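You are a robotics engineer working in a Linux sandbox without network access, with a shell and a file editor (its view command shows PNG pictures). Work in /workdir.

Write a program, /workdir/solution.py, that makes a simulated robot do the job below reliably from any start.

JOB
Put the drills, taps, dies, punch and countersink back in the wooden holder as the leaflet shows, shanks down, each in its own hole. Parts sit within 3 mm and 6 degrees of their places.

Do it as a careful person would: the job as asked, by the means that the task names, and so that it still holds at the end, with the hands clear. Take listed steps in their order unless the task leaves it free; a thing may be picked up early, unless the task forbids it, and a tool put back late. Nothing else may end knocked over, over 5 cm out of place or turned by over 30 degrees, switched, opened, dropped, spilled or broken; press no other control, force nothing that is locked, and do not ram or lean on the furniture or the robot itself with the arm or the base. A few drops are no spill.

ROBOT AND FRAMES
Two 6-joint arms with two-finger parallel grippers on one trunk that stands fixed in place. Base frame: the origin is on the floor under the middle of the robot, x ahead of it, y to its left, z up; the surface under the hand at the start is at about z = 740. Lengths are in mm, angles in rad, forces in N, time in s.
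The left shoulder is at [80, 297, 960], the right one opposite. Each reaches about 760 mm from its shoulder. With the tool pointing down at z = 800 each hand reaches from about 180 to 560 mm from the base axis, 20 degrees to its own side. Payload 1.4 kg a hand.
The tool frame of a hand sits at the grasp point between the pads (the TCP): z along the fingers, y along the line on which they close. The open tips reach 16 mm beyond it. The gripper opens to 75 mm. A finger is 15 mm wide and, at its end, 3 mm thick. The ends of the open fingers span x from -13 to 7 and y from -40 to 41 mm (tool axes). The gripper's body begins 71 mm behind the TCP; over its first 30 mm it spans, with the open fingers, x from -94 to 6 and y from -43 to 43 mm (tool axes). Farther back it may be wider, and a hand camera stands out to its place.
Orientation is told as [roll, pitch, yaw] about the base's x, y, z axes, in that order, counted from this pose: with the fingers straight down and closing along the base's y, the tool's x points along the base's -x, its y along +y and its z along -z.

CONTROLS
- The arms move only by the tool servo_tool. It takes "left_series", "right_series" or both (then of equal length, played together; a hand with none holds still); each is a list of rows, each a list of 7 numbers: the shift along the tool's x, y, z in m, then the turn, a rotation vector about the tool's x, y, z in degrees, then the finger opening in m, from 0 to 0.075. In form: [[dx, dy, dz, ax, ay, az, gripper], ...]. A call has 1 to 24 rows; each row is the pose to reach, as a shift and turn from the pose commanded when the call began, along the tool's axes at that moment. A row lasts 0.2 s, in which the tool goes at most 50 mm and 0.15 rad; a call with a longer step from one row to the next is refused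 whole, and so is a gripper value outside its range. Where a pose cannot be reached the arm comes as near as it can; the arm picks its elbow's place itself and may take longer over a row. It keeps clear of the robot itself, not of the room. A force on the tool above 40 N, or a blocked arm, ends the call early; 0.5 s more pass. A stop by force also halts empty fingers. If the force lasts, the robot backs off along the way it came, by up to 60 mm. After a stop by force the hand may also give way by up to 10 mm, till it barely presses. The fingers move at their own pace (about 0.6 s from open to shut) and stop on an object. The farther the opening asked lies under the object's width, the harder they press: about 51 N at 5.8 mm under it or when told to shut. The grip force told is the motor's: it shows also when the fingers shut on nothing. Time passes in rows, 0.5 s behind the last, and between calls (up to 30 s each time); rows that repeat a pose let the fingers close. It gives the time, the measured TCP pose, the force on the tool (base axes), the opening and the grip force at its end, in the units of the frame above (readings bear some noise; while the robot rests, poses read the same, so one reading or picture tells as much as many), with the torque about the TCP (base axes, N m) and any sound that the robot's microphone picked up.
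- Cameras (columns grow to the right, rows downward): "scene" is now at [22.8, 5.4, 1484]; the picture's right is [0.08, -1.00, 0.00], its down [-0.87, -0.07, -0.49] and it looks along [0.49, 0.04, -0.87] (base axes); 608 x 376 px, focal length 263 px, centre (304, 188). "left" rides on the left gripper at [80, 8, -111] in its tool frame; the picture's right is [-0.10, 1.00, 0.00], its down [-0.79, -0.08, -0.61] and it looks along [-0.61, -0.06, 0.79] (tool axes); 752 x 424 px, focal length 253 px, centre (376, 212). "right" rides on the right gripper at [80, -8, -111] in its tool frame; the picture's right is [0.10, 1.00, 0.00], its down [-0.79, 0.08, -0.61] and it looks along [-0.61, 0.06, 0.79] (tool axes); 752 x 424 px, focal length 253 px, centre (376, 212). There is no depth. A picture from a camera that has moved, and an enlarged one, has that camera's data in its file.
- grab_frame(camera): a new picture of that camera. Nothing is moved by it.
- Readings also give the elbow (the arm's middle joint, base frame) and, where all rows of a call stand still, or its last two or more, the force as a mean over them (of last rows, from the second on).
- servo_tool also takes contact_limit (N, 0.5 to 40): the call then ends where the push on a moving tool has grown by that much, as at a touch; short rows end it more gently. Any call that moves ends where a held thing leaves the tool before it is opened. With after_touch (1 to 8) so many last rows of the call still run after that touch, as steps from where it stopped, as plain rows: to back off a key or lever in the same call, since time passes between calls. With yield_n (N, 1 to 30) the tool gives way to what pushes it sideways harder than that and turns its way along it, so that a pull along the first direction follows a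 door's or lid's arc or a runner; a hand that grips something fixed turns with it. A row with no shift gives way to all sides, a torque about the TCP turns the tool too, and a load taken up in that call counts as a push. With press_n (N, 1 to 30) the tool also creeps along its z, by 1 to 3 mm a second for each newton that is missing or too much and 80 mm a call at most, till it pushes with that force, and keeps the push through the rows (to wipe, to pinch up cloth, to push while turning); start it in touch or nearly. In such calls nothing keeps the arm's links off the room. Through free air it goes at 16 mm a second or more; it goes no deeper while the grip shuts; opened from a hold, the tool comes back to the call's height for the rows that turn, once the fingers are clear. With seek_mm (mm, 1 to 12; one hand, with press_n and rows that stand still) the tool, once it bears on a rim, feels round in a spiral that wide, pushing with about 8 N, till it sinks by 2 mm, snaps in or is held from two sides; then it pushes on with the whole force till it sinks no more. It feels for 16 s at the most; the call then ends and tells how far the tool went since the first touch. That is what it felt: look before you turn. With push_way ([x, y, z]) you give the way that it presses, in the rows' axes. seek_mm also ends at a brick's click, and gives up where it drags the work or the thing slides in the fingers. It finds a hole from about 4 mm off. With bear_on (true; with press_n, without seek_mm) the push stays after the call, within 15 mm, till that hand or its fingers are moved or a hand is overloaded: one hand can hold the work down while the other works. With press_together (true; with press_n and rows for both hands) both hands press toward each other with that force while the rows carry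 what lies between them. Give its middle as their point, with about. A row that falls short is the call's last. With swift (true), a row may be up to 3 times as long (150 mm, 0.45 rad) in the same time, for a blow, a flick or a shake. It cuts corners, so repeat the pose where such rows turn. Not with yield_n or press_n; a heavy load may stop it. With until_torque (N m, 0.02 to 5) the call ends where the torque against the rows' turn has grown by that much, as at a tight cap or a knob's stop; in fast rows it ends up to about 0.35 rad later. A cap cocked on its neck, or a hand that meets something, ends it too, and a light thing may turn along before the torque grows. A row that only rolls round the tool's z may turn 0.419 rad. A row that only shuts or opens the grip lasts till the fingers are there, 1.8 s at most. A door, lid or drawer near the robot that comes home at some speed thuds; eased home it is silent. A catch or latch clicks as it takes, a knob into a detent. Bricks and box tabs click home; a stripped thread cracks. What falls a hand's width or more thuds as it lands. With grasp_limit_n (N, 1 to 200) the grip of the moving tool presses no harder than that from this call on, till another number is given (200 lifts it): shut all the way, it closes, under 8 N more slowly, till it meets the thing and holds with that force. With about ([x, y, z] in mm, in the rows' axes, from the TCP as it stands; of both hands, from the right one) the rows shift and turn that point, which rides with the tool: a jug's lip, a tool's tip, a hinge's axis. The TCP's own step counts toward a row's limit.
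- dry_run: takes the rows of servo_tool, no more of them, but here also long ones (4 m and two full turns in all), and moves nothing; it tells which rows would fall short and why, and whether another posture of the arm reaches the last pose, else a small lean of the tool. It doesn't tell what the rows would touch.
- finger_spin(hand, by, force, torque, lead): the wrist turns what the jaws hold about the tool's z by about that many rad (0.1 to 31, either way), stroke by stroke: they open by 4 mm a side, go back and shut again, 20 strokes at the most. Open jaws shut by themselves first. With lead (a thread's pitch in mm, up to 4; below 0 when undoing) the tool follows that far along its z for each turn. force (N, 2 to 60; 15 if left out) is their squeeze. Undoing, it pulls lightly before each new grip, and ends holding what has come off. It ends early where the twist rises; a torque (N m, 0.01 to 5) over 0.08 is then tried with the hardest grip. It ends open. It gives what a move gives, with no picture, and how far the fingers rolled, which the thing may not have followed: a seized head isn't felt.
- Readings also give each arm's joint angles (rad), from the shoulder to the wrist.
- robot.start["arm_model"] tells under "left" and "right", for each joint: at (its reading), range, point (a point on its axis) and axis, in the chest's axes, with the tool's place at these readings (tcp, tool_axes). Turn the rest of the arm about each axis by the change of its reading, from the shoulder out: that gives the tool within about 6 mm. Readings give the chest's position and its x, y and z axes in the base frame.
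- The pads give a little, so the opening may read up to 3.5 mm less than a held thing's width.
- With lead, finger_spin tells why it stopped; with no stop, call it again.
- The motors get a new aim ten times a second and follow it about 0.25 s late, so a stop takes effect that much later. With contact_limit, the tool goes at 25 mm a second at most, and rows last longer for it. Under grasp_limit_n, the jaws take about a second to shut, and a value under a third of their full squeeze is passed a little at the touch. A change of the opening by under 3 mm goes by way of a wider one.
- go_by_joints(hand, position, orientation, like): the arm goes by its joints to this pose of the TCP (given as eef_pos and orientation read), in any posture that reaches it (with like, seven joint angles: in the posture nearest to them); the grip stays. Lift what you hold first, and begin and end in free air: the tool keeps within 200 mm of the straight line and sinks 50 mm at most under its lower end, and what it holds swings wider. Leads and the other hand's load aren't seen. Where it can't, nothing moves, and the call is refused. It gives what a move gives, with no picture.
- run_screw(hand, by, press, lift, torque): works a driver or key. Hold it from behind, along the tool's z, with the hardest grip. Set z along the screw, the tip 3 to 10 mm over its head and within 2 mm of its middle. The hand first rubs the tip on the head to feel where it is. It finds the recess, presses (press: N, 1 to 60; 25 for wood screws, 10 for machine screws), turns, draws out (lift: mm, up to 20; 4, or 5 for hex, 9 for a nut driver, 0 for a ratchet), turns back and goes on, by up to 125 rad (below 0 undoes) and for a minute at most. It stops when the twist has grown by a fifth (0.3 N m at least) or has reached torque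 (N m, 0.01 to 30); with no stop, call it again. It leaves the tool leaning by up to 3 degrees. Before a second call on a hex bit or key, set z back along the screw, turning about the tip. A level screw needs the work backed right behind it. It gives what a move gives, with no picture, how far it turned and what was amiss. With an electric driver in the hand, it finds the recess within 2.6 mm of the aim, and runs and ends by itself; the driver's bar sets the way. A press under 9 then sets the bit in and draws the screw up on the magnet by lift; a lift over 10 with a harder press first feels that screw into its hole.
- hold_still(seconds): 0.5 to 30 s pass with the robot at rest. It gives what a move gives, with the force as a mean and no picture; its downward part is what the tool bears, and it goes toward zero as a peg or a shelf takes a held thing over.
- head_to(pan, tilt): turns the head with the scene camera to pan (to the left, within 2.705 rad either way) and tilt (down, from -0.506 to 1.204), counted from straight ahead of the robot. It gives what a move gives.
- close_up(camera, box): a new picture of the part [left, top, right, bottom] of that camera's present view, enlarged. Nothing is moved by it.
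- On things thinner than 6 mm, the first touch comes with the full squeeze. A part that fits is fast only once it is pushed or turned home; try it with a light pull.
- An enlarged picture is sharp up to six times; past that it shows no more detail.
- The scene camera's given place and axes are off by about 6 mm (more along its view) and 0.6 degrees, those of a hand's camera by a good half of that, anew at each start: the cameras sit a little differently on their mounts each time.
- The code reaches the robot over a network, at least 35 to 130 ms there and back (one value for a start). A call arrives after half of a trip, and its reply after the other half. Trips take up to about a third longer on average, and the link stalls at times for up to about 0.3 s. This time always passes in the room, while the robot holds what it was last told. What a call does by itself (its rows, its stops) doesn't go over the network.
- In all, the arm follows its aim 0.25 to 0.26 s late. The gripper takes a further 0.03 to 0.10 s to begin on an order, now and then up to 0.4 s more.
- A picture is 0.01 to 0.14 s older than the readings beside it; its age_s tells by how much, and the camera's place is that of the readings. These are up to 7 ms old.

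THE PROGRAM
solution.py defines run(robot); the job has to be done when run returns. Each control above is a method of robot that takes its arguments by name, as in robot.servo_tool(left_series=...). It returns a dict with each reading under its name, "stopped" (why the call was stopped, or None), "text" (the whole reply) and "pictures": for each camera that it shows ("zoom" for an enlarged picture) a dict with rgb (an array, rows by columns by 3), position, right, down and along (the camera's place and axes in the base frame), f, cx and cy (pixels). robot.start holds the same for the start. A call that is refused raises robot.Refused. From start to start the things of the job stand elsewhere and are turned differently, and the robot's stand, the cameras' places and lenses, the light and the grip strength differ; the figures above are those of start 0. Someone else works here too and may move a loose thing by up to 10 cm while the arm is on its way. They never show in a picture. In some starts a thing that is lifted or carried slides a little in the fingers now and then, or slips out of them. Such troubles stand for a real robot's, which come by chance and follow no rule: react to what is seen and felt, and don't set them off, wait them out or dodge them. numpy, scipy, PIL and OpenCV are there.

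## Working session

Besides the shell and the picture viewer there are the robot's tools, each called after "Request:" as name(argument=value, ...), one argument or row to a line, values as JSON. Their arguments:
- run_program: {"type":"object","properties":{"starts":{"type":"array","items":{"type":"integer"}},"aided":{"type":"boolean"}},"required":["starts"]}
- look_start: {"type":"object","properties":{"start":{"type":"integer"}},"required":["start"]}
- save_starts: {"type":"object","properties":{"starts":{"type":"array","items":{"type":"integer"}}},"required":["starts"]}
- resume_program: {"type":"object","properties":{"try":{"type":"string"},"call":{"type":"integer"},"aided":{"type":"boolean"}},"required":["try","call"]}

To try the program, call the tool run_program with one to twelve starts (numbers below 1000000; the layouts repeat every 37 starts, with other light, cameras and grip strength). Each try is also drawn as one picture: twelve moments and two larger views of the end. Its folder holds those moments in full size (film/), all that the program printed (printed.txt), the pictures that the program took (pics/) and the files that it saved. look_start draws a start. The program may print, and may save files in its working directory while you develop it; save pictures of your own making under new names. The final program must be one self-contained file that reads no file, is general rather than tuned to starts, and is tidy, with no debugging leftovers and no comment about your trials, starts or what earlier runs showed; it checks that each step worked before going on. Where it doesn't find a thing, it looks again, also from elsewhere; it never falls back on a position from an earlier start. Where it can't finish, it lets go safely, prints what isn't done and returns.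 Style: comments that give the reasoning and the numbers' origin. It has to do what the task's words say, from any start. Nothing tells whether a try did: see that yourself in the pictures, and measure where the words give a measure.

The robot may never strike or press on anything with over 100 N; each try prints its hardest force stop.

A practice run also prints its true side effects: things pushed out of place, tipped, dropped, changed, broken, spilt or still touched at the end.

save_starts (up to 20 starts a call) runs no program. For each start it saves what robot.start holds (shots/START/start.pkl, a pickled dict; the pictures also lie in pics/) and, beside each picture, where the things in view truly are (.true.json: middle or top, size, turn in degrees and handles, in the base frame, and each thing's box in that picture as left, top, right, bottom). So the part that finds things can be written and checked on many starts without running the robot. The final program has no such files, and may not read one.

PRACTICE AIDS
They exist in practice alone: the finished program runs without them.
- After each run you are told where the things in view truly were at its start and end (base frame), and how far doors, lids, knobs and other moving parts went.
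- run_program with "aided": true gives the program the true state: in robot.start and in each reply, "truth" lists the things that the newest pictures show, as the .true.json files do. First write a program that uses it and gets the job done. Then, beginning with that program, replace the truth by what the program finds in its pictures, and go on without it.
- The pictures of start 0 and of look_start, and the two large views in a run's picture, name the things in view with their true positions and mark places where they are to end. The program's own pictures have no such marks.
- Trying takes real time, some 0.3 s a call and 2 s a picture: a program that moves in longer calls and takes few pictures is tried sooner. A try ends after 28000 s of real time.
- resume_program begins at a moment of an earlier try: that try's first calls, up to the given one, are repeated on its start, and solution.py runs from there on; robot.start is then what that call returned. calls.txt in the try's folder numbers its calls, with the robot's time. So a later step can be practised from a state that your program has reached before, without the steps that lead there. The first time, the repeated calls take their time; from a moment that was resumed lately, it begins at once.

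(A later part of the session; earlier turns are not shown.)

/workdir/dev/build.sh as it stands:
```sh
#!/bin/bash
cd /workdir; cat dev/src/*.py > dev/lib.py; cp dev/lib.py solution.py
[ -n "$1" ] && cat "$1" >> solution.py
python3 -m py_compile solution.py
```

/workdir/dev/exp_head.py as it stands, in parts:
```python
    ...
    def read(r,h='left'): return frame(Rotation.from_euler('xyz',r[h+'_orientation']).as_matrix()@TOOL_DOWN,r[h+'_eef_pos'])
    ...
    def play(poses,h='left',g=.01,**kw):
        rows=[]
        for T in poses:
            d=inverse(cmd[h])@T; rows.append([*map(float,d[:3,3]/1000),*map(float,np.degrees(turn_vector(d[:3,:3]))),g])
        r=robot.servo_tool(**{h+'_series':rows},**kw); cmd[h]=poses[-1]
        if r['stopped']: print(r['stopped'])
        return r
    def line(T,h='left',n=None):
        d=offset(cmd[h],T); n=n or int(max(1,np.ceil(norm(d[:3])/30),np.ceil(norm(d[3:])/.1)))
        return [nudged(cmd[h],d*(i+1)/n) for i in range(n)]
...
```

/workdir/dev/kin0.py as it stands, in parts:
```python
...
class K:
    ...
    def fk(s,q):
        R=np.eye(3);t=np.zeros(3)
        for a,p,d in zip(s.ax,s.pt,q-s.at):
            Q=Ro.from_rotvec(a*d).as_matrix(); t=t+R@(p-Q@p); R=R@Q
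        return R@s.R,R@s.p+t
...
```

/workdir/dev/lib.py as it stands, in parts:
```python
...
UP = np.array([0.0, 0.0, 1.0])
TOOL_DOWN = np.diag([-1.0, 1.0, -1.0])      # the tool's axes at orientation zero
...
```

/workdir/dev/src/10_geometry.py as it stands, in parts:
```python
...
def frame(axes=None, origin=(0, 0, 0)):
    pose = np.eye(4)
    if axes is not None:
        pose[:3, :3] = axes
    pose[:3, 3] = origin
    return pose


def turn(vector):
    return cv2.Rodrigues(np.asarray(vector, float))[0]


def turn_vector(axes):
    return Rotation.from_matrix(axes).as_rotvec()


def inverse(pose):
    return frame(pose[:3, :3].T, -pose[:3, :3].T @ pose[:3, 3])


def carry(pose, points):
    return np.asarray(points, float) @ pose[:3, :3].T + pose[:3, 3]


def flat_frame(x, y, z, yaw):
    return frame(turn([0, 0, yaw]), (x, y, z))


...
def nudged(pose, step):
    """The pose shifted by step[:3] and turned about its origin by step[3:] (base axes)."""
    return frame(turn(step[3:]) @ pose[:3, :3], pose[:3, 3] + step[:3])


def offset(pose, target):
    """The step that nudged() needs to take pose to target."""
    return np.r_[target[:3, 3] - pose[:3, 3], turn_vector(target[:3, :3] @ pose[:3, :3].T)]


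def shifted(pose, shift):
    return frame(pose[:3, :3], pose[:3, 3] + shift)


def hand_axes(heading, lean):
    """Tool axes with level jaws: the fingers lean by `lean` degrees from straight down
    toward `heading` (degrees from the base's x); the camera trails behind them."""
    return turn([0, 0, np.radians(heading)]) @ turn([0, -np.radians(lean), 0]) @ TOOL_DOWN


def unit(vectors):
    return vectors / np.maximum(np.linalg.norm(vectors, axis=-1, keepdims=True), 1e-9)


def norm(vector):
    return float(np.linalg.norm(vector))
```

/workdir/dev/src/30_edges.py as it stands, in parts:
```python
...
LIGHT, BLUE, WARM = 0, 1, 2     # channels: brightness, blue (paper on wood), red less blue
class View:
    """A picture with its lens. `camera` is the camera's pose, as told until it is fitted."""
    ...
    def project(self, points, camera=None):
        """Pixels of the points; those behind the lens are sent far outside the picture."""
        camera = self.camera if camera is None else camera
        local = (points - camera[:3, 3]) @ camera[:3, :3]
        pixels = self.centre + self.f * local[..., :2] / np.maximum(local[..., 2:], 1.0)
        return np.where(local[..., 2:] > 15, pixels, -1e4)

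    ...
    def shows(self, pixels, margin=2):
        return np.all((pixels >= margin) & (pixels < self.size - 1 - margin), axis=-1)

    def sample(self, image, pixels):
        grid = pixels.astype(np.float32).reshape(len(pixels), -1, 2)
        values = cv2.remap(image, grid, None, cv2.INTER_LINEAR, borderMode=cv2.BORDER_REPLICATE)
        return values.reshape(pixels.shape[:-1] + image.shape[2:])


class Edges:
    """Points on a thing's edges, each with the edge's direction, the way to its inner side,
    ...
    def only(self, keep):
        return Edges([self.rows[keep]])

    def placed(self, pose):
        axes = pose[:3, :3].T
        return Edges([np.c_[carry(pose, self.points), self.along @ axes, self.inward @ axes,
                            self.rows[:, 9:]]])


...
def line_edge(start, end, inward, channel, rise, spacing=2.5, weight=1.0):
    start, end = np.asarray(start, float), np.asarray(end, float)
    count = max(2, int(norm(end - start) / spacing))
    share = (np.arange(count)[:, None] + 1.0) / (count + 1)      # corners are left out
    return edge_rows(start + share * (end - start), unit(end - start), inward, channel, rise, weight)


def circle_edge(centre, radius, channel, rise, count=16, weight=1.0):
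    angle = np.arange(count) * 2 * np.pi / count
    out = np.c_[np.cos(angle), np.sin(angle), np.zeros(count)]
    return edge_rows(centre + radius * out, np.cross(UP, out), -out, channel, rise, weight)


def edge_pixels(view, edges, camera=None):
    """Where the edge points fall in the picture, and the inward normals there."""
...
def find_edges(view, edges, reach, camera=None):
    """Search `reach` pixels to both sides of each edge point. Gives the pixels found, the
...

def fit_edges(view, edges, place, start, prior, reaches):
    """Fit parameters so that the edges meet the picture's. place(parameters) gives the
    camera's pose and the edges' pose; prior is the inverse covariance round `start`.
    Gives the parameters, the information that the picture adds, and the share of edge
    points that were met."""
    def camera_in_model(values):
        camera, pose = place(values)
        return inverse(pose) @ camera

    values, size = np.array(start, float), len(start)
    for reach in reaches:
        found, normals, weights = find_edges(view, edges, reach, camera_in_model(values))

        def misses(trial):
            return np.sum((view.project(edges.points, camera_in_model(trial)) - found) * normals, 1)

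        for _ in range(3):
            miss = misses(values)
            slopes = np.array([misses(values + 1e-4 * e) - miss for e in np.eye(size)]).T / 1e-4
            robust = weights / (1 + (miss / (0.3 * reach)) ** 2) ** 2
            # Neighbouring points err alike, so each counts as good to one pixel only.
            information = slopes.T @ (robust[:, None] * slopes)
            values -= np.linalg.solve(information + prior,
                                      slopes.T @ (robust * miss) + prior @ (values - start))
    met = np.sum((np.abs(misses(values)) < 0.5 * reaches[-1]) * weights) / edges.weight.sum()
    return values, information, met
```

Request:
run_program(
  starts=[22],
)

```text
start 22: the program ran to its end; ended at 55 s after 33 calls; force stops 0; side effects: none; picture: runs/010_start22/film.png
truly, at the start (base frame, mm): smallest twist drill middle [582.0, 295.0, 782.0], turned -76.0 degrees; smallest thread tap middle [486.0, 315.0, 773.0], turned -36.0 degrees; small twist drill middle [496.0, 274.0, 784.0], turned 4.0 degrees; small thread tap middle [571.0, 336.0, 780.0], turned 44.0 degrees; large twist drill middle [614.0, 347.0, 789.0], turned 84.0 degrees; large thread tap middle [624.0, 306.0, 782.0], turned 124.0 degrees; largest twist drill middle [443.0, 304.0, 798.0], turned 164.0 degrees; largest thread tap middle [539.0, 285.0, 785.0], turned -156.0 degrees; red dot punch middle [529.0, 326.0, 789.0], turned -116.0 degrees; gold countersink middle [415.0, 149.0, 767.0], turned -94.0 degrees; smallest thread die middle [406.0, 22.0, 744.0], turned 67.0 degrees; small thread die middle [429.0, -170.0, 745.0], turned -30.0 degrees; large thread die middle [510.0, -131.0, 747.0], turned -170.0 degrees; largest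 thread die middle [409.0, -59.0, 749.0], turned 95.0 degrees; pin link middle [395.0, -378.0, 760.0], turned -83.0 degrees; roller link middle [420.0, -470.0, 754.0], turned -76.0 degrees
truly, at the end (base frame, mm): smallest twist drill middle [582.0, 295.0, 782.0], turned -76.0 degrees; smallest thread tap middle [486.0, 315.0, 773.0], turned -36.0 degrees; small twist drill middle [496.0, 274.0, 784.0], turned 4.0 degrees; small thread tap middle [571.0, 336.0, 780.0], turned 44.0 degrees; large twist drill middle [614.0, 347.0, 789.0], turned 84.0 degrees; large thread tap middle [624.0, 306.0, 782.0], turned 124.0 degrees; largest twist drill middle [443.0, 304.0, 798.0], turned 164.0 degrees; largest thread tap middle [539.0, 285.0, 785.0], turned -156.0 degrees; red dot punch middle [529.0, 326.0, 789.0], turned -116.0 degrees; gold countersink middle [415.0, 149.0, 767.0], turned -94.0 degrees; smallest thread die middle [406.0, 22.0, 744.0], turned 67.0 degrees; small thread die middle [429.0, -170.0, 745.0], turned -30.0 degrees; large thread die middle [510.0, -131.0, 747.0], turned -170.0 degrees; largest thread die middle [409.0, -59.0, 749.0], turned 95.0 degrees; leaflet middle [693.0, -39.0, 887.0], turned -85.0 degrees; pin link middle [395.0, -378.0, 760.0], turned -83.0 degrees
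[-0.2 -0.7  0. ] q [  4.  12. -33.  10.   2.  -5.] [-0.63  1.36  0.  ]
rand tgt [-3.6  1.5  0.3] err [ -3.1  -0.5 -11.9] [-0.3  1.8  0.1] q [  0.  10.  33. -13.   0.  -5.] [8.23 0.09 0.5 ]
rand tgt [-1.2 -1.2 -3.8] err [-4.   0.7 -8. ] [-0.3  1.4 -0.1] q [  4.  10.  35. -20.   2.  -5.] [ 2.63  1.23 -0.4 ]
rand tgt [-3.3 -0.   1.2] err [ -1.8  -0.1 -12.1] [-0.3  1.4  0.1] q [  2.  10.  35. -18.   2.  -5.] [ 4.17  0.29 -0.2 ]
up tgt [ 0.  0. 25.] err [-1.6  0.5 -5.1] [-0.2  0.6  0. ] q [  2.   2. -72.  80.   2.  -5.] [-10.38   0.02  -1.7 ]
dn tgt [0. 0. 0.] err [-0.1 -0.3  0.4] [-0.2  0.3  0. ] q [ 2.  9. -2.  1.  2. -5.] [4.44 0.42 2.4 ]
up tgt [ 0.  0. 25.] err [-1.7 -0.7 -4.9] [-0.2  0.6 -0. ] q [  4.   2. -70.  80.   2.  -5.] [-12.11   0.64  -2.8 ]
dn tgt [0. 0. 0.] err [0.3 0.1 0.4] [-0.2  0.2  0. ] q [ 2.  7.  0. -2.  2. -5.] [6.95 0.48 2.3 ]
up tgt [ 0.  0. 25.] err [-0.5 -0.  -4. ] [-0.2  0.3  0. ] q [  2.   2. -72.  76.   2.  -5.] [-2.48  1.05 -2.5 ]
dn tgt [0. 0. 0.] err [-0.2 -0.1 -0.4] [-0.2  0.3  0. ] q [ 2.  9.  0. -2.  2. -5.] [ 4.28 -0.43  0.5 ]
up tgt [ 0.  0. 25.] err [-1.3 -0.6 -4.5] [-0.2  0.5 -0. ] q [  4.   2. -70.  78.   2.  -5.] [-4.1   0.74 -2.6 ]
dn tgt [0. 0. 0.] err [0.3 0.1 0.6] [-0.2  0.2  0. ] q [ 2.  7. -2.  0.  2. -5.] [3.14 0.36 1.3 ]
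up tgt [ 0.  0. 25.] err [-1.2 -0.1 -5.7] [-0.2  0.4  0. ] q [  2.   2. -67.  73.   2.  -5.] [-3.67 -0.17 -2.3 ]
dn tgt [0. 0. 0.] err [-1.3 -0.5 -1.6] [-0.2  0.6 -0. ] q [ 4.  9.  5. -2.  2. -5.] [4.89 0.63 0.6 ]
dith tgt [0. 0. 0.] err [-2.3  0.5 -0.6] [-0.   0.4  0.1] q [ 2.  0. 15. -7.  5. -5.] [-4.43 -0.19 -1.3 ]
dith tgt [0. 0. 0.] err [-1.5  0.2 -1.3] [-0.   0.3 -0.1] q [  2.   2.  17. -13.   3.  -8.] [-3.72 -0.08 -1.8 ]
dith tgt [0. 0. 0.] err [-0.9 -0.7  2.1] [ 0.   0.1 -0.1] q [ 5.  0.  9. -6.  7. -7.] [-9.34  0.39 -0.7 ]
dith tgt [0. 0. 0.] err [-1.1 -0.9 -3.2] [ 0.1  0.5 -0.2] q [  5.   7.  14. -11.   7.  -8.] [ 0.8  -0.29  1.2 ]
dith tgt [0. 0. 0.] err [-1.   0.4 -0.4] [ 0.   0.2 -0.1] q [  2.   3.  10.  -7.   5. -10.] [-4.21 -0.2  -1.  ]
dith tgt [0. 0. 0.] err [-0.3 -0.1 -1.2] [-0.   0.   0.1] q [  4.   2.  15. -16.   7.  -5.] [ 0.47 -0.77  0.7 ]
still tgt [0. 0. 0.] err [-0.3 -0.3 -1.1] [-0.   0.   0.1] q [  4.   2.  15. -16.   7.  -5.] [-0.18  0.14  0.  ]
still tgt [0. 0. 0.] err [-0.2 -0.2 -1.1] [-0.   0.   0.1] q [  4.   2.  15. -16.   7.  -5.] [-0.92 -0.87 -0.4 ]
still tgt [0. 0. 0.] err [-0.2 -0.2 -1. ] [-0.   0.   0.1] q [  4.   2.  15. -16.   7.  -5.] [-0.09 -0.04 -0.6 ]
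```

```bash
cd /workdir; d=$(ls -d runs/*|tail -1); head -17 $d/printed.txt
```

```text
same tgt [0. 0. 0.] err [ 0.3 -0.2  4.5] [-0.4 -0.1  0.2] q [2. 0. 0. 0. 0. 0.] [-5.51  1.4   0.3 ]
same tgt [0. 0. 0.] err [ 0.4 -0.3  4.5] [-0.4 -0.1  0.2] q [2. 0. 0. 0. 0. 0.] [-5.2  -0.22 -0.4 ]
same tgt [0. 0. 0.] err [ 0.4 -0.3  4.5] [-0.4 -0.1  0.2] q [ 2.  0. -2.  0.  0.  0.] [-5.21  0.77 -0.9 ]
same tgt [0. 0. 0.] err [ 0.4 -0.2  4.5] [-0.4 -0.1  0.2] q [ 2.  0. -2.  0.  0.  0.] [-5.24 -0.35 -0.6 ]
rand tgt [ 1.8 -1.2 -3.7] err [-1.3  0.6  4.4] [-0.4  0.2  0.2] q [ 4.  9. -4. -2.  0.  0.] [-4.34  1.51 -0.3 ]
rand tgt [-4.6  0.6  3.3] err [ -1.3  -0.7 -10.9] [-0.5  1.5  0.2] q [ 2.  7. 24. -4.  0. -1.] [10.24 -0.19 -0.3 ]
rand tgt [-0.   2.   0.3] err [-1.9 -1.5 -3.1] [-0.5  0.6  0.2] q [ 0.  7. 10. -6.  0. -1.] [-5.18  0.23 -1.4 ]
rand tgt [ 2.1  3.8 -4. ] err [-2.6 -1.6  1.8] [-0.3  0.4  0.2] q [-2.  7.  9. -9.  0. -7.] [-4.56  0.08  0.  ]
rand tgt [ 4.2 -2.2  1.8] err [0.7 1.6 5.9] [-0.2 -0.7  0. ] q [  4.  12. -33.  10.   2.  -5.] [-0.63  1.36  0.  ]
rand tgt [-3.6  1.5  0.3] err [ -3.1  -0.5 -11.9] [-0.3  1.8  0.1] q [  0.  10.  33. -13.   0.  -5.] [8.23 0.09 0.5 ]
rand tgt [-1.2 -1.2 -3.8] err [-4.   0.7 -8. ] [-0.3  1.4 -0.1] q [  4.  10.  35. -20.   2.  -5.] [ 2.63  1.23 -0.4 ]
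rand tgt [-3.3 -0.   1.2] err [ -1.8  -0.1 -12.1] [-0.3  1.4  0.1] q [  2.  10.  35. -18.   2.  -5.] [ 4.17  0.29 -0.2 ]
up tgt [ 0.  0. 25.] err [-1.6  0.5 -5.1] [-0.2  0.6  0. ] q [  2.   2. -72.  80.   2.  -5.] [-10.38   0.02  -1.7 ]
dn tgt [0. 0. 0.] err [-0.1 -0.3  0.4] [-0.2  0.3  0. ] q [ 2.  9. -2.  1.  2. -5.] [4.44 0.42 2.4 ]
up tgt [ 0.  0. 25.] err [-1.7 -0.7 -4.9] [-0.2  0.6 -0. ] q [  4.   2. -70.  80.   2.  -5.] [-12.11   0.64  -2.8 ]
dn tgt [0. 0. 0.] err [0.3 0.1 0.4] [-0.2  0.2  0. ] q [ 2.  7.  0. -2.  2. -5.] [6.95 0.48 2.3 ]
up tgt [ 0.  0. 25.] err [-0.5 -0.  -4. ] [-0.2  0.3  0. ] q [  2.   2. -72.  76.   2.  -5.] [-2.48  1.05 -2.5 ]
```

```bash
cd /workdir; cp dev/exp_head.py solution.py; cat >> solution.py <<'E'
    from scipy.optimize import least_squares
    def ik(T): return least_squares(lambda x:offset(frame(*k.fk(x)),T)*[1,1,1,200,200,200],q).x
    out=[]
    for T0 in (T0,frame(hand_axes(-25,15),[400,130,880])):
      r=play(line(T0)); q=np.array(r['left_joint angles'])[[0,1,3,4,5,6]]; q=ik(T0)
      for j in range(6):
        st_=[3,6,4,3,4,4][j]*1e-3; s=[]
        for a in [2,4,6,7,8,9,8,7,6,5,4,3,2,1,0,-1,-2,-3,-2,-1,0,1,2,3,4,5,0]:
            d=np.zeros(6); d[j]=a*st_; r=play([frame(*k.fk(q+d))]); s.append(ik(read(r))-q)
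        out.append(s)
    pickle.dump(out,open('log.pkl','wb'))
E
```

```text
(no output)
```

Request:
run_program(
  starts=[22],
)

```text
start 22: the program ran to its end; ended at 267 s after 328 calls; force stops 0; side effects: none; picture: runs/011_start22/film.png
truly, at the start (base frame, mm): smallest twist drill middle [582.0, 295.0, 782.0], turned -76.0 degrees; smallest thread tap middle [486.0, 315.0, 773.0], turned -36.0 degrees; small twist drill middle [496.0, 274.0, 784.0], turned 4.0 degrees; small thread tap middle [571.0, 336.0, 780.0], turned 44.0 degrees; large twist drill middle [614.0, 347.0, 789.0], turned 84.0 degrees; large thread tap middle [624.0, 306.0, 782.0], turned 124.0 degrees; largest twist drill middle [443.0, 304.0, 798.0], turned 164.0 degrees; largest thread tap middle [539.0, 285.0, 785.0], turned -156.0 degrees; red dot punch middle [529.0, 326.0, 789.0], turned -116.0 degrees; gold countersink middle [415.0, 149.0, 767.0], turned -94.0 degrees; smallest thread die middle [406.0, 22.0, 744.0], turned 67.0 degrees; small thread die middle [429.0, -170.0, 745.0], turned -30.0 degrees; large thread die middle [510.0, -131.0, 747.0], turned -170.0 degrees; largest thread die middle [409.0, -59.0, 749.0], turned 95.0 degrees; pin link middle [395.0, -378.0, 760.0], turned -83.0 degrees; roller link middle [420.0, -470.0, 754.0], turned -76.0 degrees
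truly, at the end (base frame, mm): smallest twist drill middle [582.0, 295.0, 782.0], turned -76.0 degrees; smallest thread tap middle [486.0, 315.0, 773.0], turned -36.0 degrees; small twist drill middle [496.0, 274.0, 784.0], turned 4.0 degrees; small thread tap middle [571.0, 336.0, 780.0], turned 44.0 degrees; large twist drill middle [614.0, 347.0, 789.0], turned 84.0 degrees; large thread tap middle [624.0, 306.0, 782.0], turned 124.0 degrees; largest twist drill middle [443.0, 304.0, 798.0], turned 164.0 degrees; largest thread tap middle [539.0, 285.0, 785.0], turned -156.0 degrees; red dot punch middle [529.0, 326.0, 789.0], turned -116.0 degrees; gold countersink middle [415.0, 149.0, 767.0], turned -94.0 degrees; smallest thread die middle [406.0, 22.0, 744.0], turned 67.0 degrees; small thread die middle [429.0, -170.0, 745.0], turned -30.0 degrees; large thread die middle [510.0, -131.0, 747.0], turned -170.0 degrees; largest thread die middle [409.0, -59.0, 749.0], turned 95.0 degrees; white wash rack middle [534.0, 305.0, 752.0], turned -76.0 degrees; pin link middle [395.0, -378.0, 760.0], turned -83.0 degrees
```

```bash
cd /workdir; d=$(ls -d runs/*|tail -1); python3 - <<E
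import pickle,numpy as np
o=np.array(pickle.load(open('$d/log.pkl','rb')))*1000
a=np.array([2,4,6,7,8,9,8,7,6,5,4,3,2,1,0,-1,-2,-3,-2,-1,0,1,2,3,4,5,0])
for i,s in enumerate(o):
    j=i%6; c=a*[3,6,4,3,4,4][j]
    if i<6: print('cmd ',' '.join('%5d'%x for x in c))
    print('j%d  '%(j+1),' '.join('%5.1f'%x for x in s[:,j]),'| others sd',s.std(0).round(1))
E
```

```text
cmd      6    12    18    21    24    27    24    21    18    15    12     9     6     3     0    -3    -6    -9    -6    -3     0     3     6     9    12    15     0
j1     3.6   9.9  13.3  17.6  18.5  22.4  21.7  19.5  19.2  16.3  16.0  15.7  11.1   7.5   5.5   1.5  -1.7  -5.9  -6.3  -3.7  -2.4  -0.7  -0.1   3.9   7.5   9.1   3.0 | others sd [8.8 1.1 8.4 7.1 1.1 2. ]
cmd     12    24    36    42    48    54    48    42    36    30    24    18    12     6     0    -6   -12   -18   -12    -6     0     6    12    18    24    30     0
j2     1.3   6.9  21.9  21.4  28.4  32.3  32.5  35.0  33.1  34.4  32.1  31.3  30.0  28.8  27.7  21.7  12.1   4.2   3.2   2.2   2.6   3.4   3.3   4.2   8.2  17.1  16.7 | others sd [ 1.  12.4  6.2  4.   1.1  0.5]
cmd      8    16    24    28    32    36    32    28    24    20    16    12     8     4     0    -4    -8   -12    -8    -4     0     4     8    12    16    20     0
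j3    13.1  18.0  22.3  31.8  33.2  31.4  31.8  30.7  29.3  22.4  17.3  19.0  14.1  10.1  -6.4  -3.7  -5.2  -4.0  -7.6  -3.0  -0.9   1.2   0.0  12.0  14.0  25.6   0.3 | others sd [ 0.9  1.5 13.7  3.6  0.8  0.7]
cmd      6    12    18    21    24    27    24    21    18    15    12     9     6     3     0    -3    -6    -9    -6    -3     0     3     6     9    12    15     0
j4    12.4  10.6  18.9  19.6  17.8  27.4  30.5  26.9  22.1  21.0  17.7   9.7   9.9   9.2   5.5   4.1  -4.4  -3.8  -3.9  -4.8   1.4   3.7   1.2   3.0   4.0  16.3  -0.8 | others sd [ 0.6  1.2  2.4 10.3  0.4  0.6]
cmd      8    16    24    28    32    36    32    28    24    20    16    12     8     4     0    -4    -8   -12    -8    -4     0     4     8    12    16    20     0
j5     5.3   5.2  17.8  17.8  27.9  28.1  28.4  24.1  26.5  24.2  26.7  14.3  14.9  14.2   9.2   1.8   1.6   1.7   1.6   0.4   3.4   1.7   5.4   5.4   9.3   8.1   7.5 | others sd [1.  0.9 3.6 2.6 9.7 0.7]
cmd      8    16    24    28    32    36    32    28    24    20    16    12     8     4     0    -4    -8   -12    -8    -4     0     4     8    12    16    20     0
j6     1.6   8.6  13.9  19.9  25.5  25.5  25.3  25.4  25.1  24.9  18.8  18.9  15.7  15.6  11.8  -0.4  -2.1  -2.2  -2.5  -2.5  -2.8  -3.0   2.7   5.4   7.8  13.9   5.4 | others sd [ 0.9  0.8  5.6  3.4  0.7 10.5]
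j1     1.1   2.8  10.9  12.7  20.3  23.1  22.5  22.6  19.2  16.9  15.5  10.0  10.0   6.2   2.9   1.0  -0.1  -5.2  -4.3  -2.3  -1.7  -0.1   0.7   3.3   6.0   8.3   2.0 | others sd [8.7 0.5 1.1 0.9 0.6 1.5]
j2     7.6  13.4  24.1  33.2  37.2  43.6  42.6  42.7  42.1  41.8  41.6  36.8  27.2  21.7  15.9   8.0   2.3  -3.2  -2.1  -2.5  -2.4  -1.9  -2.9   7.8  10.8  19.5  16.7 | others sd [ 1.2 17.   1.6  2.3  1.   0.9]
j3     3.5   3.4  20.9  23.8  26.8  27.6  28.9  27.9  29.9  29.2  23.9  19.4  17.6   9.7   9.3   2.5  -4.1  -4.6  -4.3  -5.6  -5.7  -4.1   0.8   4.3   9.2  11.3  10.8 | others sd [ 0.9  1.4 12.4  1.9  0.7  0.6]
j4    -1.0   7.5   5.8   7.9  22.1  21.1  21.6  20.5  20.0  20.9  12.7  12.4  12.5  11.5  10.4   1.2  -1.3  -4.2  -4.1  -4.2  -4.6   1.5   2.3   2.2   3.0   5.0   7.0 | others sd [1.  1.  3.9 8.8 0.7 0.7]
j5     0.1   7.1  16.4  19.2  24.1  29.3  28.3  28.3  26.3  26.3  17.4  19.5  12.1  14.4   5.2   1.8   1.8  -2.3  -2.3  -0.4  -1.6  -1.5   0.3   0.2   9.5   9.5   0.8 | others sd [ 0.9  0.6  1.6  3.  11.   0.6]
j6     7.5   9.1  22.4  22.2  25.8  26.9  28.3  28.3  27.5  28.5  24.0  23.9  18.5  18.4   6.5   4.7   4.9   2.6   2.8   2.8   2.7   1.9   8.0   8.1  11.9  17.2   8.7 | others sd [1.3 0.8 1.1 1.6 0.8 9.7]
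```

```bash
cd /workdir
d=$(ls -d runs/*|tail -1); python3 - <<E
import pickle,numpy as np,json
o=np.array(pickle.load(open('$d/log.pkl','rb')))*1000
for i in (0,1,5):
    for j in (1,2,3): print(i,'j%d  '%(j+1),' '.join('%5.1f'%x for x in o[i][:,j]))
H=json.load(open('dev/holders.json'))
for s in range(37):
    T={}
    for c in ['scene','left','right']:
        for t in json.load(open(f'shots/{s}/pics/000_{c}.true.json'))['things']: T[t['name']]=t
    if 'leaflet' in T: print(s,H[str(s)],T['leaflet']['centre'][:2],T['leaflet']['yaw'],end='; ')
E
```

```text
0 j2    -2.8  -0.3  -2.9  -1.2  -1.4  -1.0  -1.9  -0.6  -1.1  -1.7  -1.6  -2.5  -3.4  -3.1  -2.8  -0.3   0.2  -0.3  -0.5   0.2  -0.9  -1.3   0.6  -1.5  -0.5   0.4  -0.7
0 j3   -11.6 -15.9 -12.2 -15.2 -14.1 -14.7 -11.9 -15.5 -14.9 -12.6 -12.0  -9.3  -7.6  -8.1  -8.8 -13.9 -14.4   3.8   4.6   2.4   6.4   5.9   2.7   6.4   4.1   1.8   3.3
0 j4    12.0  10.8   7.7  10.0   9.0  10.2   8.4  10.6  10.6   8.9   8.2   6.4   5.6   5.8   6.1  10.8  10.8  -4.9  -5.5  -4.0  -7.9  -7.0  -4.6  -7.2  -5.0  -3.6  -4.0
1 j2     1.3   6.9  21.9  21.4  28.4  32.3  32.5  35.0  33.1  34.4  32.1  31.3  30.0  28.8  27.7  21.7  12.1   4.2   3.2   2.2   2.6   3.4   3.3   4.2   8.2  17.1  16.7
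1 j3     4.5  10.9  10.8  10.4   9.4  15.6  13.9   8.7  -1.5  -4.3  -2.6  -2.3   5.6   1.1  -3.2  -4.4  -4.6  -3.8   6.0  11.7  10.3   8.6   9.9   9.3   6.9   4.8   1.1
1 j4    -7.2  -7.2  -3.2  -4.2  -1.2  -6.3  -4.9  -2.0   2.9   6.6  -1.8   0.6  -2.1   0.6   7.0   3.3   3.1   1.1  -3.6  -8.3  -7.3  -3.4  -4.7  -2.9  -3.6  -0.4   1.8
5 j2     6.8   5.8   6.0   6.3   5.8   5.8   4.4   6.8   4.6   5.7   6.5   5.7   5.6   6.1   6.7   6.3   6.3   6.5   6.1   4.8   5.7   4.0   3.8   4.6   6.4   4.9   5.0
5 j3    -4.6  -2.2  -2.5  -3.8  -2.0  -2.0   0.9  -3.7  10.5   9.3   7.1   9.7   8.7   7.8   5.9   6.9   7.8   6.1   7.3  10.1   8.9  11.1  11.9   9.7   2.6  -0.3  -4.5
5 j4     1.5  -0.0   0.1   1.0  -0.3  -0.3  -1.8   2.4  -6.6  -6.4  -4.9  -6.8  -5.6  -5.2  -3.9  -4.6  -5.5  -4.0  -4.8  -6.3  -5.9  -6.5  -7.0  -5.6  -2.4   1.0   5.1
0 [396.0, 82.0, 0] [543.0, 22.0] -89.0; 2 [364.9461761308376, 418.0243866176395, 45] [586.0, 432.0] -46.0; 4 [394.0, 130.0, 0] [545.0, 60.0] -89.0; 6 [474.0, 182.0, 0] [624.0, 30.0] -90.0; 7 [444.0, 98.0, 0] [624.0, -35.0] -90.0; 11 [454.0, 136.0, 0] [622.0, 60.0] -91.0; 13 [400.0, 102.0, 0] [560.0, -7.0] -93.0; 17 [396.0, 140.0, 0] [570.0, 101.0] -93.0; 29 [516.0, 90.0, 0] [672.0, -33.0] -86.0; 31 [516.0, 88.0, 0] [681.0, -4.0] -90.0; 35 [496.0, 82.0, 0] [684.0, -45.0] -90.0; 
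```

```bash
cd /workdir
cat > dev/src/20_things.py <<'E'
# ---------------------------------------------------------------------------------------
# The things of the job, measured in enlarged pictures. Heights count from the bench.
# ---------------------------------------------------------------------------------------

BENCH_Z = 740.0

# The holder's frame: origin under the M8 tap's hole, x toward the leaflet, y to the left.
COLUMNS = (0.0, -46.0, -98.0, -156.0, -210.0)
DRILL_ROW, TAP_ROW, DIE_ROW = 42.0, 0.0, -48.0
UPPER_TIER, LOWER_TIER = 28.0, 15.9
HOLDER_LEFT, HOLDER_RIGHT = 25.8, -233.9
HOLDER_FRONT, HOLDER_STEP, HOLDER_BACK = -86.0, -20.0, 61.7
CHAMFER = 1.1                               # at the mouth of every hole and pocket
BORE_PLAY, POCKET_PLAY = 0.72, 1.47         # on the diameter
BORE_FLOOR, POCKET_FLOOR = 6.0, 11.0
LABELS = (                                  # x, y, height, size along x, size along y
    *((25.3, y, UPPER_TIER, 9.3, 20.1) for y in COLUMNS[:4]),
    *((-78.2, y, LOWER_TIER, 12.2, 30.1) for y in COLUMNS[:4]),
    (25.3, COLUMNS[4], UPPER_TIER, 9.3, 32.2), (-12.8, COLUMNS[4], UPPER_TIER, 9.3, 22.2))

# The wash rack's frame: origin under its middle, x along it.
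RACK_HALF = (108.0, 40.0)
RACK_TOP, RACK_FLOOR = 25.0, 5.0
RACK_SLOTS = tuple((x, y) for x in (-88.0, -44.0, 0.0, 44.0, 88.0) for y in (21.0, -21.0))


class Part:
    """A round part. outline lists (height over its foot, radius); seat is the mouth of its
    hole in the holder's frame."""

    def __init__(self, name, kind, outline, row, column):
        self.name, self.kind = name, kind
        self.outline = np.array(outline, float)
        self.length, self.radius = self.outline[-1, 0], self.outline[:, 1].max()
        self.shank = self.outline[0, 1]
        self.seat = np.array([row, COLUMNS[column], LOWER_TIER if kind == "die" else UPPER_TIER])
        self.depth = self.seat[2] - (POCKET_FLOOR if kind == "die" else BORE_FLOOR)
        self.foot = None        # middle of its underside in the base frame, while it stands
        self.state = "missing"  # then "rack", "bench", "held" or "seated"


def make_parts():
    """The parts in the order of the leaflet's steps."""
    def drill(column, width, length):
        return Part(f"{width} mm drill", "drill", [(0, width / 2), (length, width / 2)],
                    DRILL_ROW, column)

    def tap(column, width, shank, neck, length):
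        return Part(f"M{width} tap", "tap", [(0, shank / 2), (neck, shank / 2), (neck, width / 2),
                                             (length, width / 2)], TAP_ROW, column)

    def die(column, thread, width, height):
        return Part(f"M{thread} die", "die", [(0, width / 2), (height, width / 2)], DIE_ROW, column)

    return [drill(3, 14, 107), drill(2, 10.2, 89), drill(1, 8.5, 79), drill(0, 6.8, 74),
            Part("punch", "punch", [(0, 5), (66, 5), (89, 1)], DRILL_ROW, 4),
            tap(3, 16, 12, 48, 80), tap(2, 12, 9, 46, 75), tap(1, 10, 7, 46, 70), tap(0, 8, 6, 34, 56),
            Part("countersink", "countersink", [(0, 5), (36, 5), (38, 10), (44, 10), (54, 1)], TAP_ROW, 4),
            die(3, 16, 45, 18), die(2, 12, 38, 14), die(1, 10, 30, 11), die(0, 8, 25, 9)]


E
cat > dev/src/40_arm.py <<'E'
# ---------------------------------------------------------------------------------------
# An arm: its kinematics, the error of its readings, and moves that allow for its friction
# ---------------------------------------------------------------------------------------

JOINTS = [0, 1, 3, 4, 5, 6]     # the third of the seven listed joints is a dummy
# How far each joint trails its aim when it has been moving (rad), from slow ramps up and down.
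# The shoulder's share grows with its load, so it is given per 500 mm of reach.
TRAIL = np.array([0.0045, 0.018, 0.008, 0.006, 0.008, 0.009])
ROW_MM, ROW_RAD = 32.0, 0.10    # under the limits of a row, with room for the trail


class Arm:
    """The true pose is taken as that of the read joint angles plus six offsets, and a shift of
    the arm's base. These nine errors are a Kalman state which every picture corrects."""

    def __init__(self, robot, side):
        self.robot, self.side = robot, side
        start = robot.start
        model = start["arm_model"][side]
        chest = frame(np.array(start["chest axes"]).T, start["chest position"])
        self.home = np.array(model["at"])[JOINTS]
        self.limits = np.array(model["range"])[JOINTS]
        self.limits[2, 0] = 0.45        # a straighter elbow adds no reach and steers badly
        self.points = carry(chest, np.array(model["point"])[JOINTS])
        self.axes = unit(np.array(model["axis"])[JOINTS] @ chest[:3, :3].T)
        self.tool = chest @ frame(Rotation.from_matrix(np.array(model["tool_axes"]).T).as_matrix(),
                                  model["tcp"])
        self.base = self.points[0, :2]
        self.error = np.zeros(9)
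        self.spread = np.diag([0.03, 0.02, 0.02, 0.04, 0.04, 0.03, 10, 10, 5]) ** 2
        self.angles = self.home.copy()
        self.take(start)
        self.aim = self.angles.copy()   # joint angles of the commanded pose
        self.opening = self.gap
        self.mount = inverse(self.told) @ View(start["pictures"][side]).camera

    def forward(self, angles):
        """The tool's pose and its Jacobian."""
        axes, origin = np.eye(3), np.zeros(3)
        ways, pivots = np.empty((6, 3)), np.empty((6, 3))
        for i, angle in enumerate(angles - self.home):
            ways[i], pivots[i] = axes @ self.axes[i], axes @ self.points[i] + origin
            axes = axes @ turn(self.axes[i] * angle)
            origin = pivots[i] - axes @ self.points[i]
        pose = frame(axes, origin) @ self.tool
        return pose, np.vstack([np.cross(ways, pose[:3, 3] - pivots).T, ways.T])

    def backward(self, pose, guess):
        """Joint angles for a pose by damped Newton steps, and whether they reach it."""
        angles, scale = np.array(guess, float), np.array([1, 1, 1, 250, 250, 250])
        for _ in range(25):
            now, slopes = self.forward(angles)
            miss = np.r_[pose[:3, 3] - now[:3, 3],
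                         cv2.Rodrigues(pose[:3, :3] @ now[:3, :3].T)[0][:, 0]] * scale
            if norm(miss) < 0.02:
                return angles, True
            slopes = slopes * scale[:, None]
            step = np.linalg.solve(slopes.T @ slopes + 4 * np.eye(6), slopes.T @ miss)
            angles += step * min(1, 0.5 / np.abs(step).max())
            angles[2] = max(angles[2], 0.25)        # keeps the elbow up
        return angles, False

    def angles_for(self, pose, guess=None):
        """The readings at which the tool truly is at pose, and the room left to the joints'
        ends (rad; negative if it cannot be reached)."""
        if guess is None:
            guess = self.home.copy()
            way, start = pose[:2, 3] - self.base, self.tool[:2, 3] - self.base
            guess[0] += self.axes[0, 2] * (np.arctan2(*way[::-1]) - np.arctan2(*start[::-1]))
            guess[1:] = 0.7, 1.2, 1.0, np.pi / 2, 0.0
        angles, reached = self.backward(shifted(pose, -self.error[6:]), guess + self.error[:6])
        angles -= self.error[:6]
        room = min((angles - self.limits[:, 0]).min(), (self.limits[:, 1] - angles).min())
        return angles, room if reached else -1.0

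    def pose(self, error=None):
        """Where the tool truly is."""
        error = self.error if error is None else error
        return shifted(self.forward(self.angles + error[:6])[0], error[6:])

    def take(self, reply):
        """Note a reply's readings. The joint angles come from the pose, which is read finer."""
        side = self.side
        axes = Rotation.from_euler("xyz", reply[side + "_orientation"]).as_matrix() @ TOOL_DOWN
        self.told = frame(axes, reply[side + "_eef_pos"])
        angles = self.backward(self.told, np.array(reply[side + "_joint angles"])[JOINTS])[0]
        # The offsets drift with posture and load, and backlash shifts them at each reversal.
        moved = np.abs(angles - self.angles)
        drift = 0.0025 * min(1.0, moved.max() / 0.01) + 0.008 * np.minimum(moved, 1.0)
        self.spread[:6, :6] += np.diag(drift ** 2)
        self.angles = angles
        self.gap = reply[side + "_finger_gap"]
        self.force = np.array(reply[side + "_force"])
        self.stopped = reply["stopped"]

    def trail(self):
        reach = norm(self.told[:2, 3] - self.base)
        return TRAIL * [1, np.clip(reach / 500, 0.5, 1.3), 1, 1, 1, 1]

    def play(self, aims, opening=None, **options):
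        """Send joint aims as rows of servo_tool."""
        self.opening = self.opening if opening is None else opening
        begin = inverse(self.forward(self.aim)[0])
        steps = [begin @ self.forward(aim)[0] for aim in aims]
        rows = [[*(step[:3, 3] / 1000).tolist(), *np.degrees(turn_vector(step[:3, :3])).tolist(),
                 float(np.clip(self.opening, 0, 75)) / 1000] for step in steps]
        self.take(self.robot.servo_tool(**{self.side + "_series": rows}, **options))
        self.aim = aims[-1].copy()

    def move(self, target, opening=None, row_mm=ROW_MM, **options):
        """Take the tool on a straight line to the true pose `target`. Each joint is aimed
        ahead by its trail, in the direction in which it is going."""
        start = self.pose()
        step = offset(start, target)
        count = int(np.ceil(max(norm(step[:3]) / row_mm, norm(step[3:]) / ROW_RAD, 1)))
        trail = self.trail()
        lead = np.clip(self.aim - self.angles, -trail, trail)
        angles, turning_point, aims = self.angles, self.angles.copy(), []
        going = np.zeros(6)
        for i in range(1, count + 1):
            angles = self.angles_for(nudged(start, step * i / count), angles)[0]
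            change = angles - turning_point
            moves = np.abs(change) > 0.0015         # less than that is lost in stick and slip
            going = np.where(moves, np.sign(change), going)
            turning_point = np.where(moves, angles, turning_point)
            aims.append(angles + np.where(going != 0, going * trail, lead))
        for first in range(0, count, 24):
            self.play(aims[first:first + 24], opening, **options)
            if self.stopped:
                self.aim = self.angles.copy()
                return False
        # The commanded pose cannot be read. A joint that has moved lies about its trail
        # behind it, which keeps the estimate from wandering.
        self.aim += 0.6 * np.abs(going) * (self.angles + going * trail - self.aim)
        self.aim = np.clip(self.aim, self.angles - 1.8 * trail, self.angles + 1.8 * trail)
        return True

    def grip(self, opening, rows=3, **options):
        self.play([self.aim] * rows, opening, **options)

    def picture(self, box=None):
        """A view from this hand's camera, enlarged to box, placed by the present estimate."""
        if box is None:
            view = View(self.robot.grab_frame(camera=self.side)["pictures"][self.side])
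        else:
            view = View(self.robot.close_up(camera=self.side, box=list(box))["pictures"]["zoom"])
        view.camera = self.pose() @ self.mount
        return view


E
python3 - <<'E'
s=open('/workdir/dev/src/30_edges.py').read()
i=s.index('def fit_edges')
s=s[:i]+'''def fit_edges(view, models, place, start, prior, reaches):
    """Fit parameters so that the models' edges meet the picture's. place(parameters) gives
    the camera's pose in each model's frame; prior is the inverse covariance round `start`.
    Gives the parameters, their new inverse covariance, and for each model the weight of its
    points that were met."""
    values = np.array(start, float)
    points = [edges.points for edges in models]
    for reach in reaches:
        hits = [find_edges(view, edges, reach, camera) for edges, camera in zip(models, place(values))]
        found, normals, weights = (np.concatenate(column) for column in zip(*hits))

        def misses(trial):
            pixels = np.vstack([view.project(*pair) for pair in zip(points, place(trial))])
            return np.sum((pixels - found) * normals, axis=1)

        miss = misses(values)
        slopes = np.array([misses(values + 1e-5 * e) - miss for e in np.eye(len(values))]).T / 1e-5
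        for _ in range(4):
            robust = weights / (1 + (miss / (0.35 * reach)) ** 2) ** 2
            # Neighbouring points err alike, so each counts as good to one pixel only.
            information = prior + slopes.T @ (robust[:, None] * slopes)
            step = -np.linalg.solve(information, slopes.T @ (robust * miss) + prior @ (values - start))
            values, miss = values + step, miss + slopes @ step
    met = np.split(weights * (np.abs(miss) < 0.5 * reaches[-1]), np.cumsum([len(p) for p in points]))
    return values, information, [float(share.sum()) for share in met[:-1]]


'''
s=s.replace('''    def sample(self, image, pixels):
''','''    def sample(self, image, pixels):
        if not len(pixels):
            return np.zeros(pixels.shape[:-1] + image.shape[2:])
''')
s+='''def top_rim(left, right, front, back, height, eye, against, sides="fblr", spacing=6.0):
    """The rim of a block's top. Where it hides the side under it, it stands against the
    background in the channel and sense `against`; elsewhere the top is the brighter face."""
    rows = []
    for side, start, end, inward in (("f", (front, left), (front, right), (1, 0, 0)),
                                     ("b", (back, left), (back, right), (-1, 0, 0)),
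                                     ("l", (front, left), (back, left), (0, -1, 0)),
                                     ("r", (front, right), (back, right), (0, 1, 0))):
        if side in sides:
            hidden = (eye[:2] - start) @ inward[:2] > 0
            rows.append(line_edge((*start, height), (*end, height), inward,
                                  *(against if hidden else (LIGHT, 1)), spacing))
    return rows


def holder_edges(eye, parts):
    """The holder's labels, open holes and rims as seen from eye (in its frame)."""
    rows = []
    for x, y, z, deep, wide in LABELS:
        for s in (-1, 1):
            rows += [line_edge((x + s * deep / 2, y - wide / 2, z), (x + s * deep / 2, y + wide / 2, z),
                               (-s, 0, 0), BLUE, 1),
                     line_edge((x - deep / 2, y + s * wide / 2, z), (x + deep / 2, y + s * wide / 2, z),
                               (0, -s, 0), BLUE, 1)]
    for part in parts:
        if part.state != "seated":
            play, count = (POCKET_PLAY, 24) if part.kind == "die" else (BORE_PLAY, 16)
            rows.append(circle_edge(part.seat - CHAMFER * UP, part.shank + play / 2, LIGHT, -1, count))
    rows += top_rim(HOLDER_LEFT, HOLDER_RIGHT, HOLDER_STEP, HOLDER_BACK, UPPER_TIER, eye, (WARM, 1))
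    rows += top_rim(HOLDER_LEFT, HOLDER_RIGHT, HOLDER_FRONT, HOLDER_STEP, LOWER_TIER, eye, (WARM, 1), "flr")
    return Edges(rows)


def search_turn(view, edges, span, rolls=(0.0,)):
    """The turn of the camera, by up to `span` rad, under which most edges (given in the base
    frame) are met: a start for fit_edges when the camera's axes are far off."""
    shrink = min(1.0, 260 / view.f)
    channels = cv2.resize(view.channels, None, fx=shrink, fy=shrink, interpolation=cv2.INTER_AREA)
    level = cv2.GaussianBlur(channels[..., LIGHT], (0, 0), 3)[..., None] + 20
    slopes = [cv2.GaussianBlur(cv2.Sobel(channels, -1, *order) / 8 / level, (0, 0), 1.2)
              for order in ((1, 0), (0, 1))]
    normals = edge_pixels(view, edges)[1] * edges.rise[:, None]
    local = carry(inverse(view.camera), edges.points)
    grid = np.arange(-span, span + 1e-6, 0.009)
    turns = np.array([(a, b, c) for a in grid for b in grid for c in rolls])
    scores = []
    for batch in np.array_split(turns, 1 + len(turns) // 300):
        turned = local @ Rotation.from_rotvec(batch).as_matrix()
        pixels = view.centre + view.f * turned[..., :2] / np.maximum(turned[..., 2:], 1)
        inside = view.shows(pixels)
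        column, row = np.moveaxis(((pixels + 0.5) * shrink * inside[..., None]).astype(int), -1, 0)
        across = sum(slope[row, column, edges.channel] * normals[:, k] for k, slope in enumerate(slopes))
        scores.append(np.sum(np.clip(across, -0.04, 0.04) * inside, axis=1))
    return view.camera[:3, :3] @ turns[np.argmax(np.concatenate(scores))]


'''
open('/workdir/dev/src/30_edges.py','w').write(s)
E
cat > dev/exp1.py <<'E'
import pickle
np.set_printoptions(linewidth=200,suppress=True,precision=1)
def run(robot):
    L,R=Arm(robot,'left'),Arm(robot,'right'); parts=make_parts(); H=flat_frame(538,140,740,0); log=[]
    def look(a,first=False,zoom=()):
        v=a.picture(); E=holder_edges(carry(inverse(H),v.camera[:3,3]),parts).placed(H); start=a.error.copy(); P=np.linalg.inv(a.spread)
        if first:
            w=search_turn(v,E.only(v.shows(v.project(E.points),-30)),.11,np.radians([-4,-2,0,2,4])); C=nudged(v.camera,np.r_[0,0,0,w])
            x,I,met=fit_edges(v,[E],lambda x:[nudged(C,x)],np.zeros(6),np.diag([1/200]*3+[200]*3),(8,6,5,4,3,2)); C=nudged(C,x)
            Lc=np.linalg.cholesky(P).T
            a.error=least_squares(lambda e:np.r_[offset(a.pose(e)@a.mount,C)*[1,1,1,300,300,300],Lc@(e-start)],start).x
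        x,I,met=fit_edges(v,[E],lambda e:[a.pose(e)@a.mount],a.error,P,(5,3,2,1.5))
        before=a.pose(); a.error=x; a.spread=np.linalg.inv(I); d=offset(before,a.pose()); print('look',d[:3],np.degrees(d[3:]),met,v.shows(v.project(E.points)).sum())
        v.camera=a.pose()@a.mount; log.append((v,a.gap,a.pose()))
        for b in zoom: log.append((a.picture(b),a.gap,a.pose()))
    def go(a,h,l,p,g=None,**k):
        T=frame(hand_axes(h,l),p); a.move(T,g,**k); d=offset(T,a.pose()); print('go',p,d[:3],np.degrees(d[3:]),a.stopped)
    go(R,0,15,[300,-190,960],30); go(L,0,15,[300,190,960],30)
    look(L,True);look(R,True)
    go(L,20,20,[450,260,920]); look(L,zoom=[[188,0,564,212]])
    go(L,40,50,[450,200,870],10); look(L,zoom=[[188,20,564,232]])
    go(L,0,45,[400,160,850]); look(L,zoom=[[238,20,514,175]])
    go(L,-25,30,[560,60,880],10); look(L)
    rng=np.random.default_rng(0)
    for i in range(10):
        p=np.array([560,60,850])+rng.uniform(-4,4,3); go(L,-25,30,p.round(1))
        if i>5: look(L)
    for i in range(6):
        p=np.array([560,60,850])+rng.uniform(-2,2,3); L.move(frame(hand_axes(-25,30),p+[0,4,18])); go(L,-25,30,p.round(1),row_mm=6); look(L)
    pickle.dump([(dict(v.__dict__,channels=None,rgb=v.rgb.astype('u1')),g,T) for v,g,T in log],open('log.pkl','wb'))
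E
dev/build.sh dev/exp1.py
```

```text
(no output)
```

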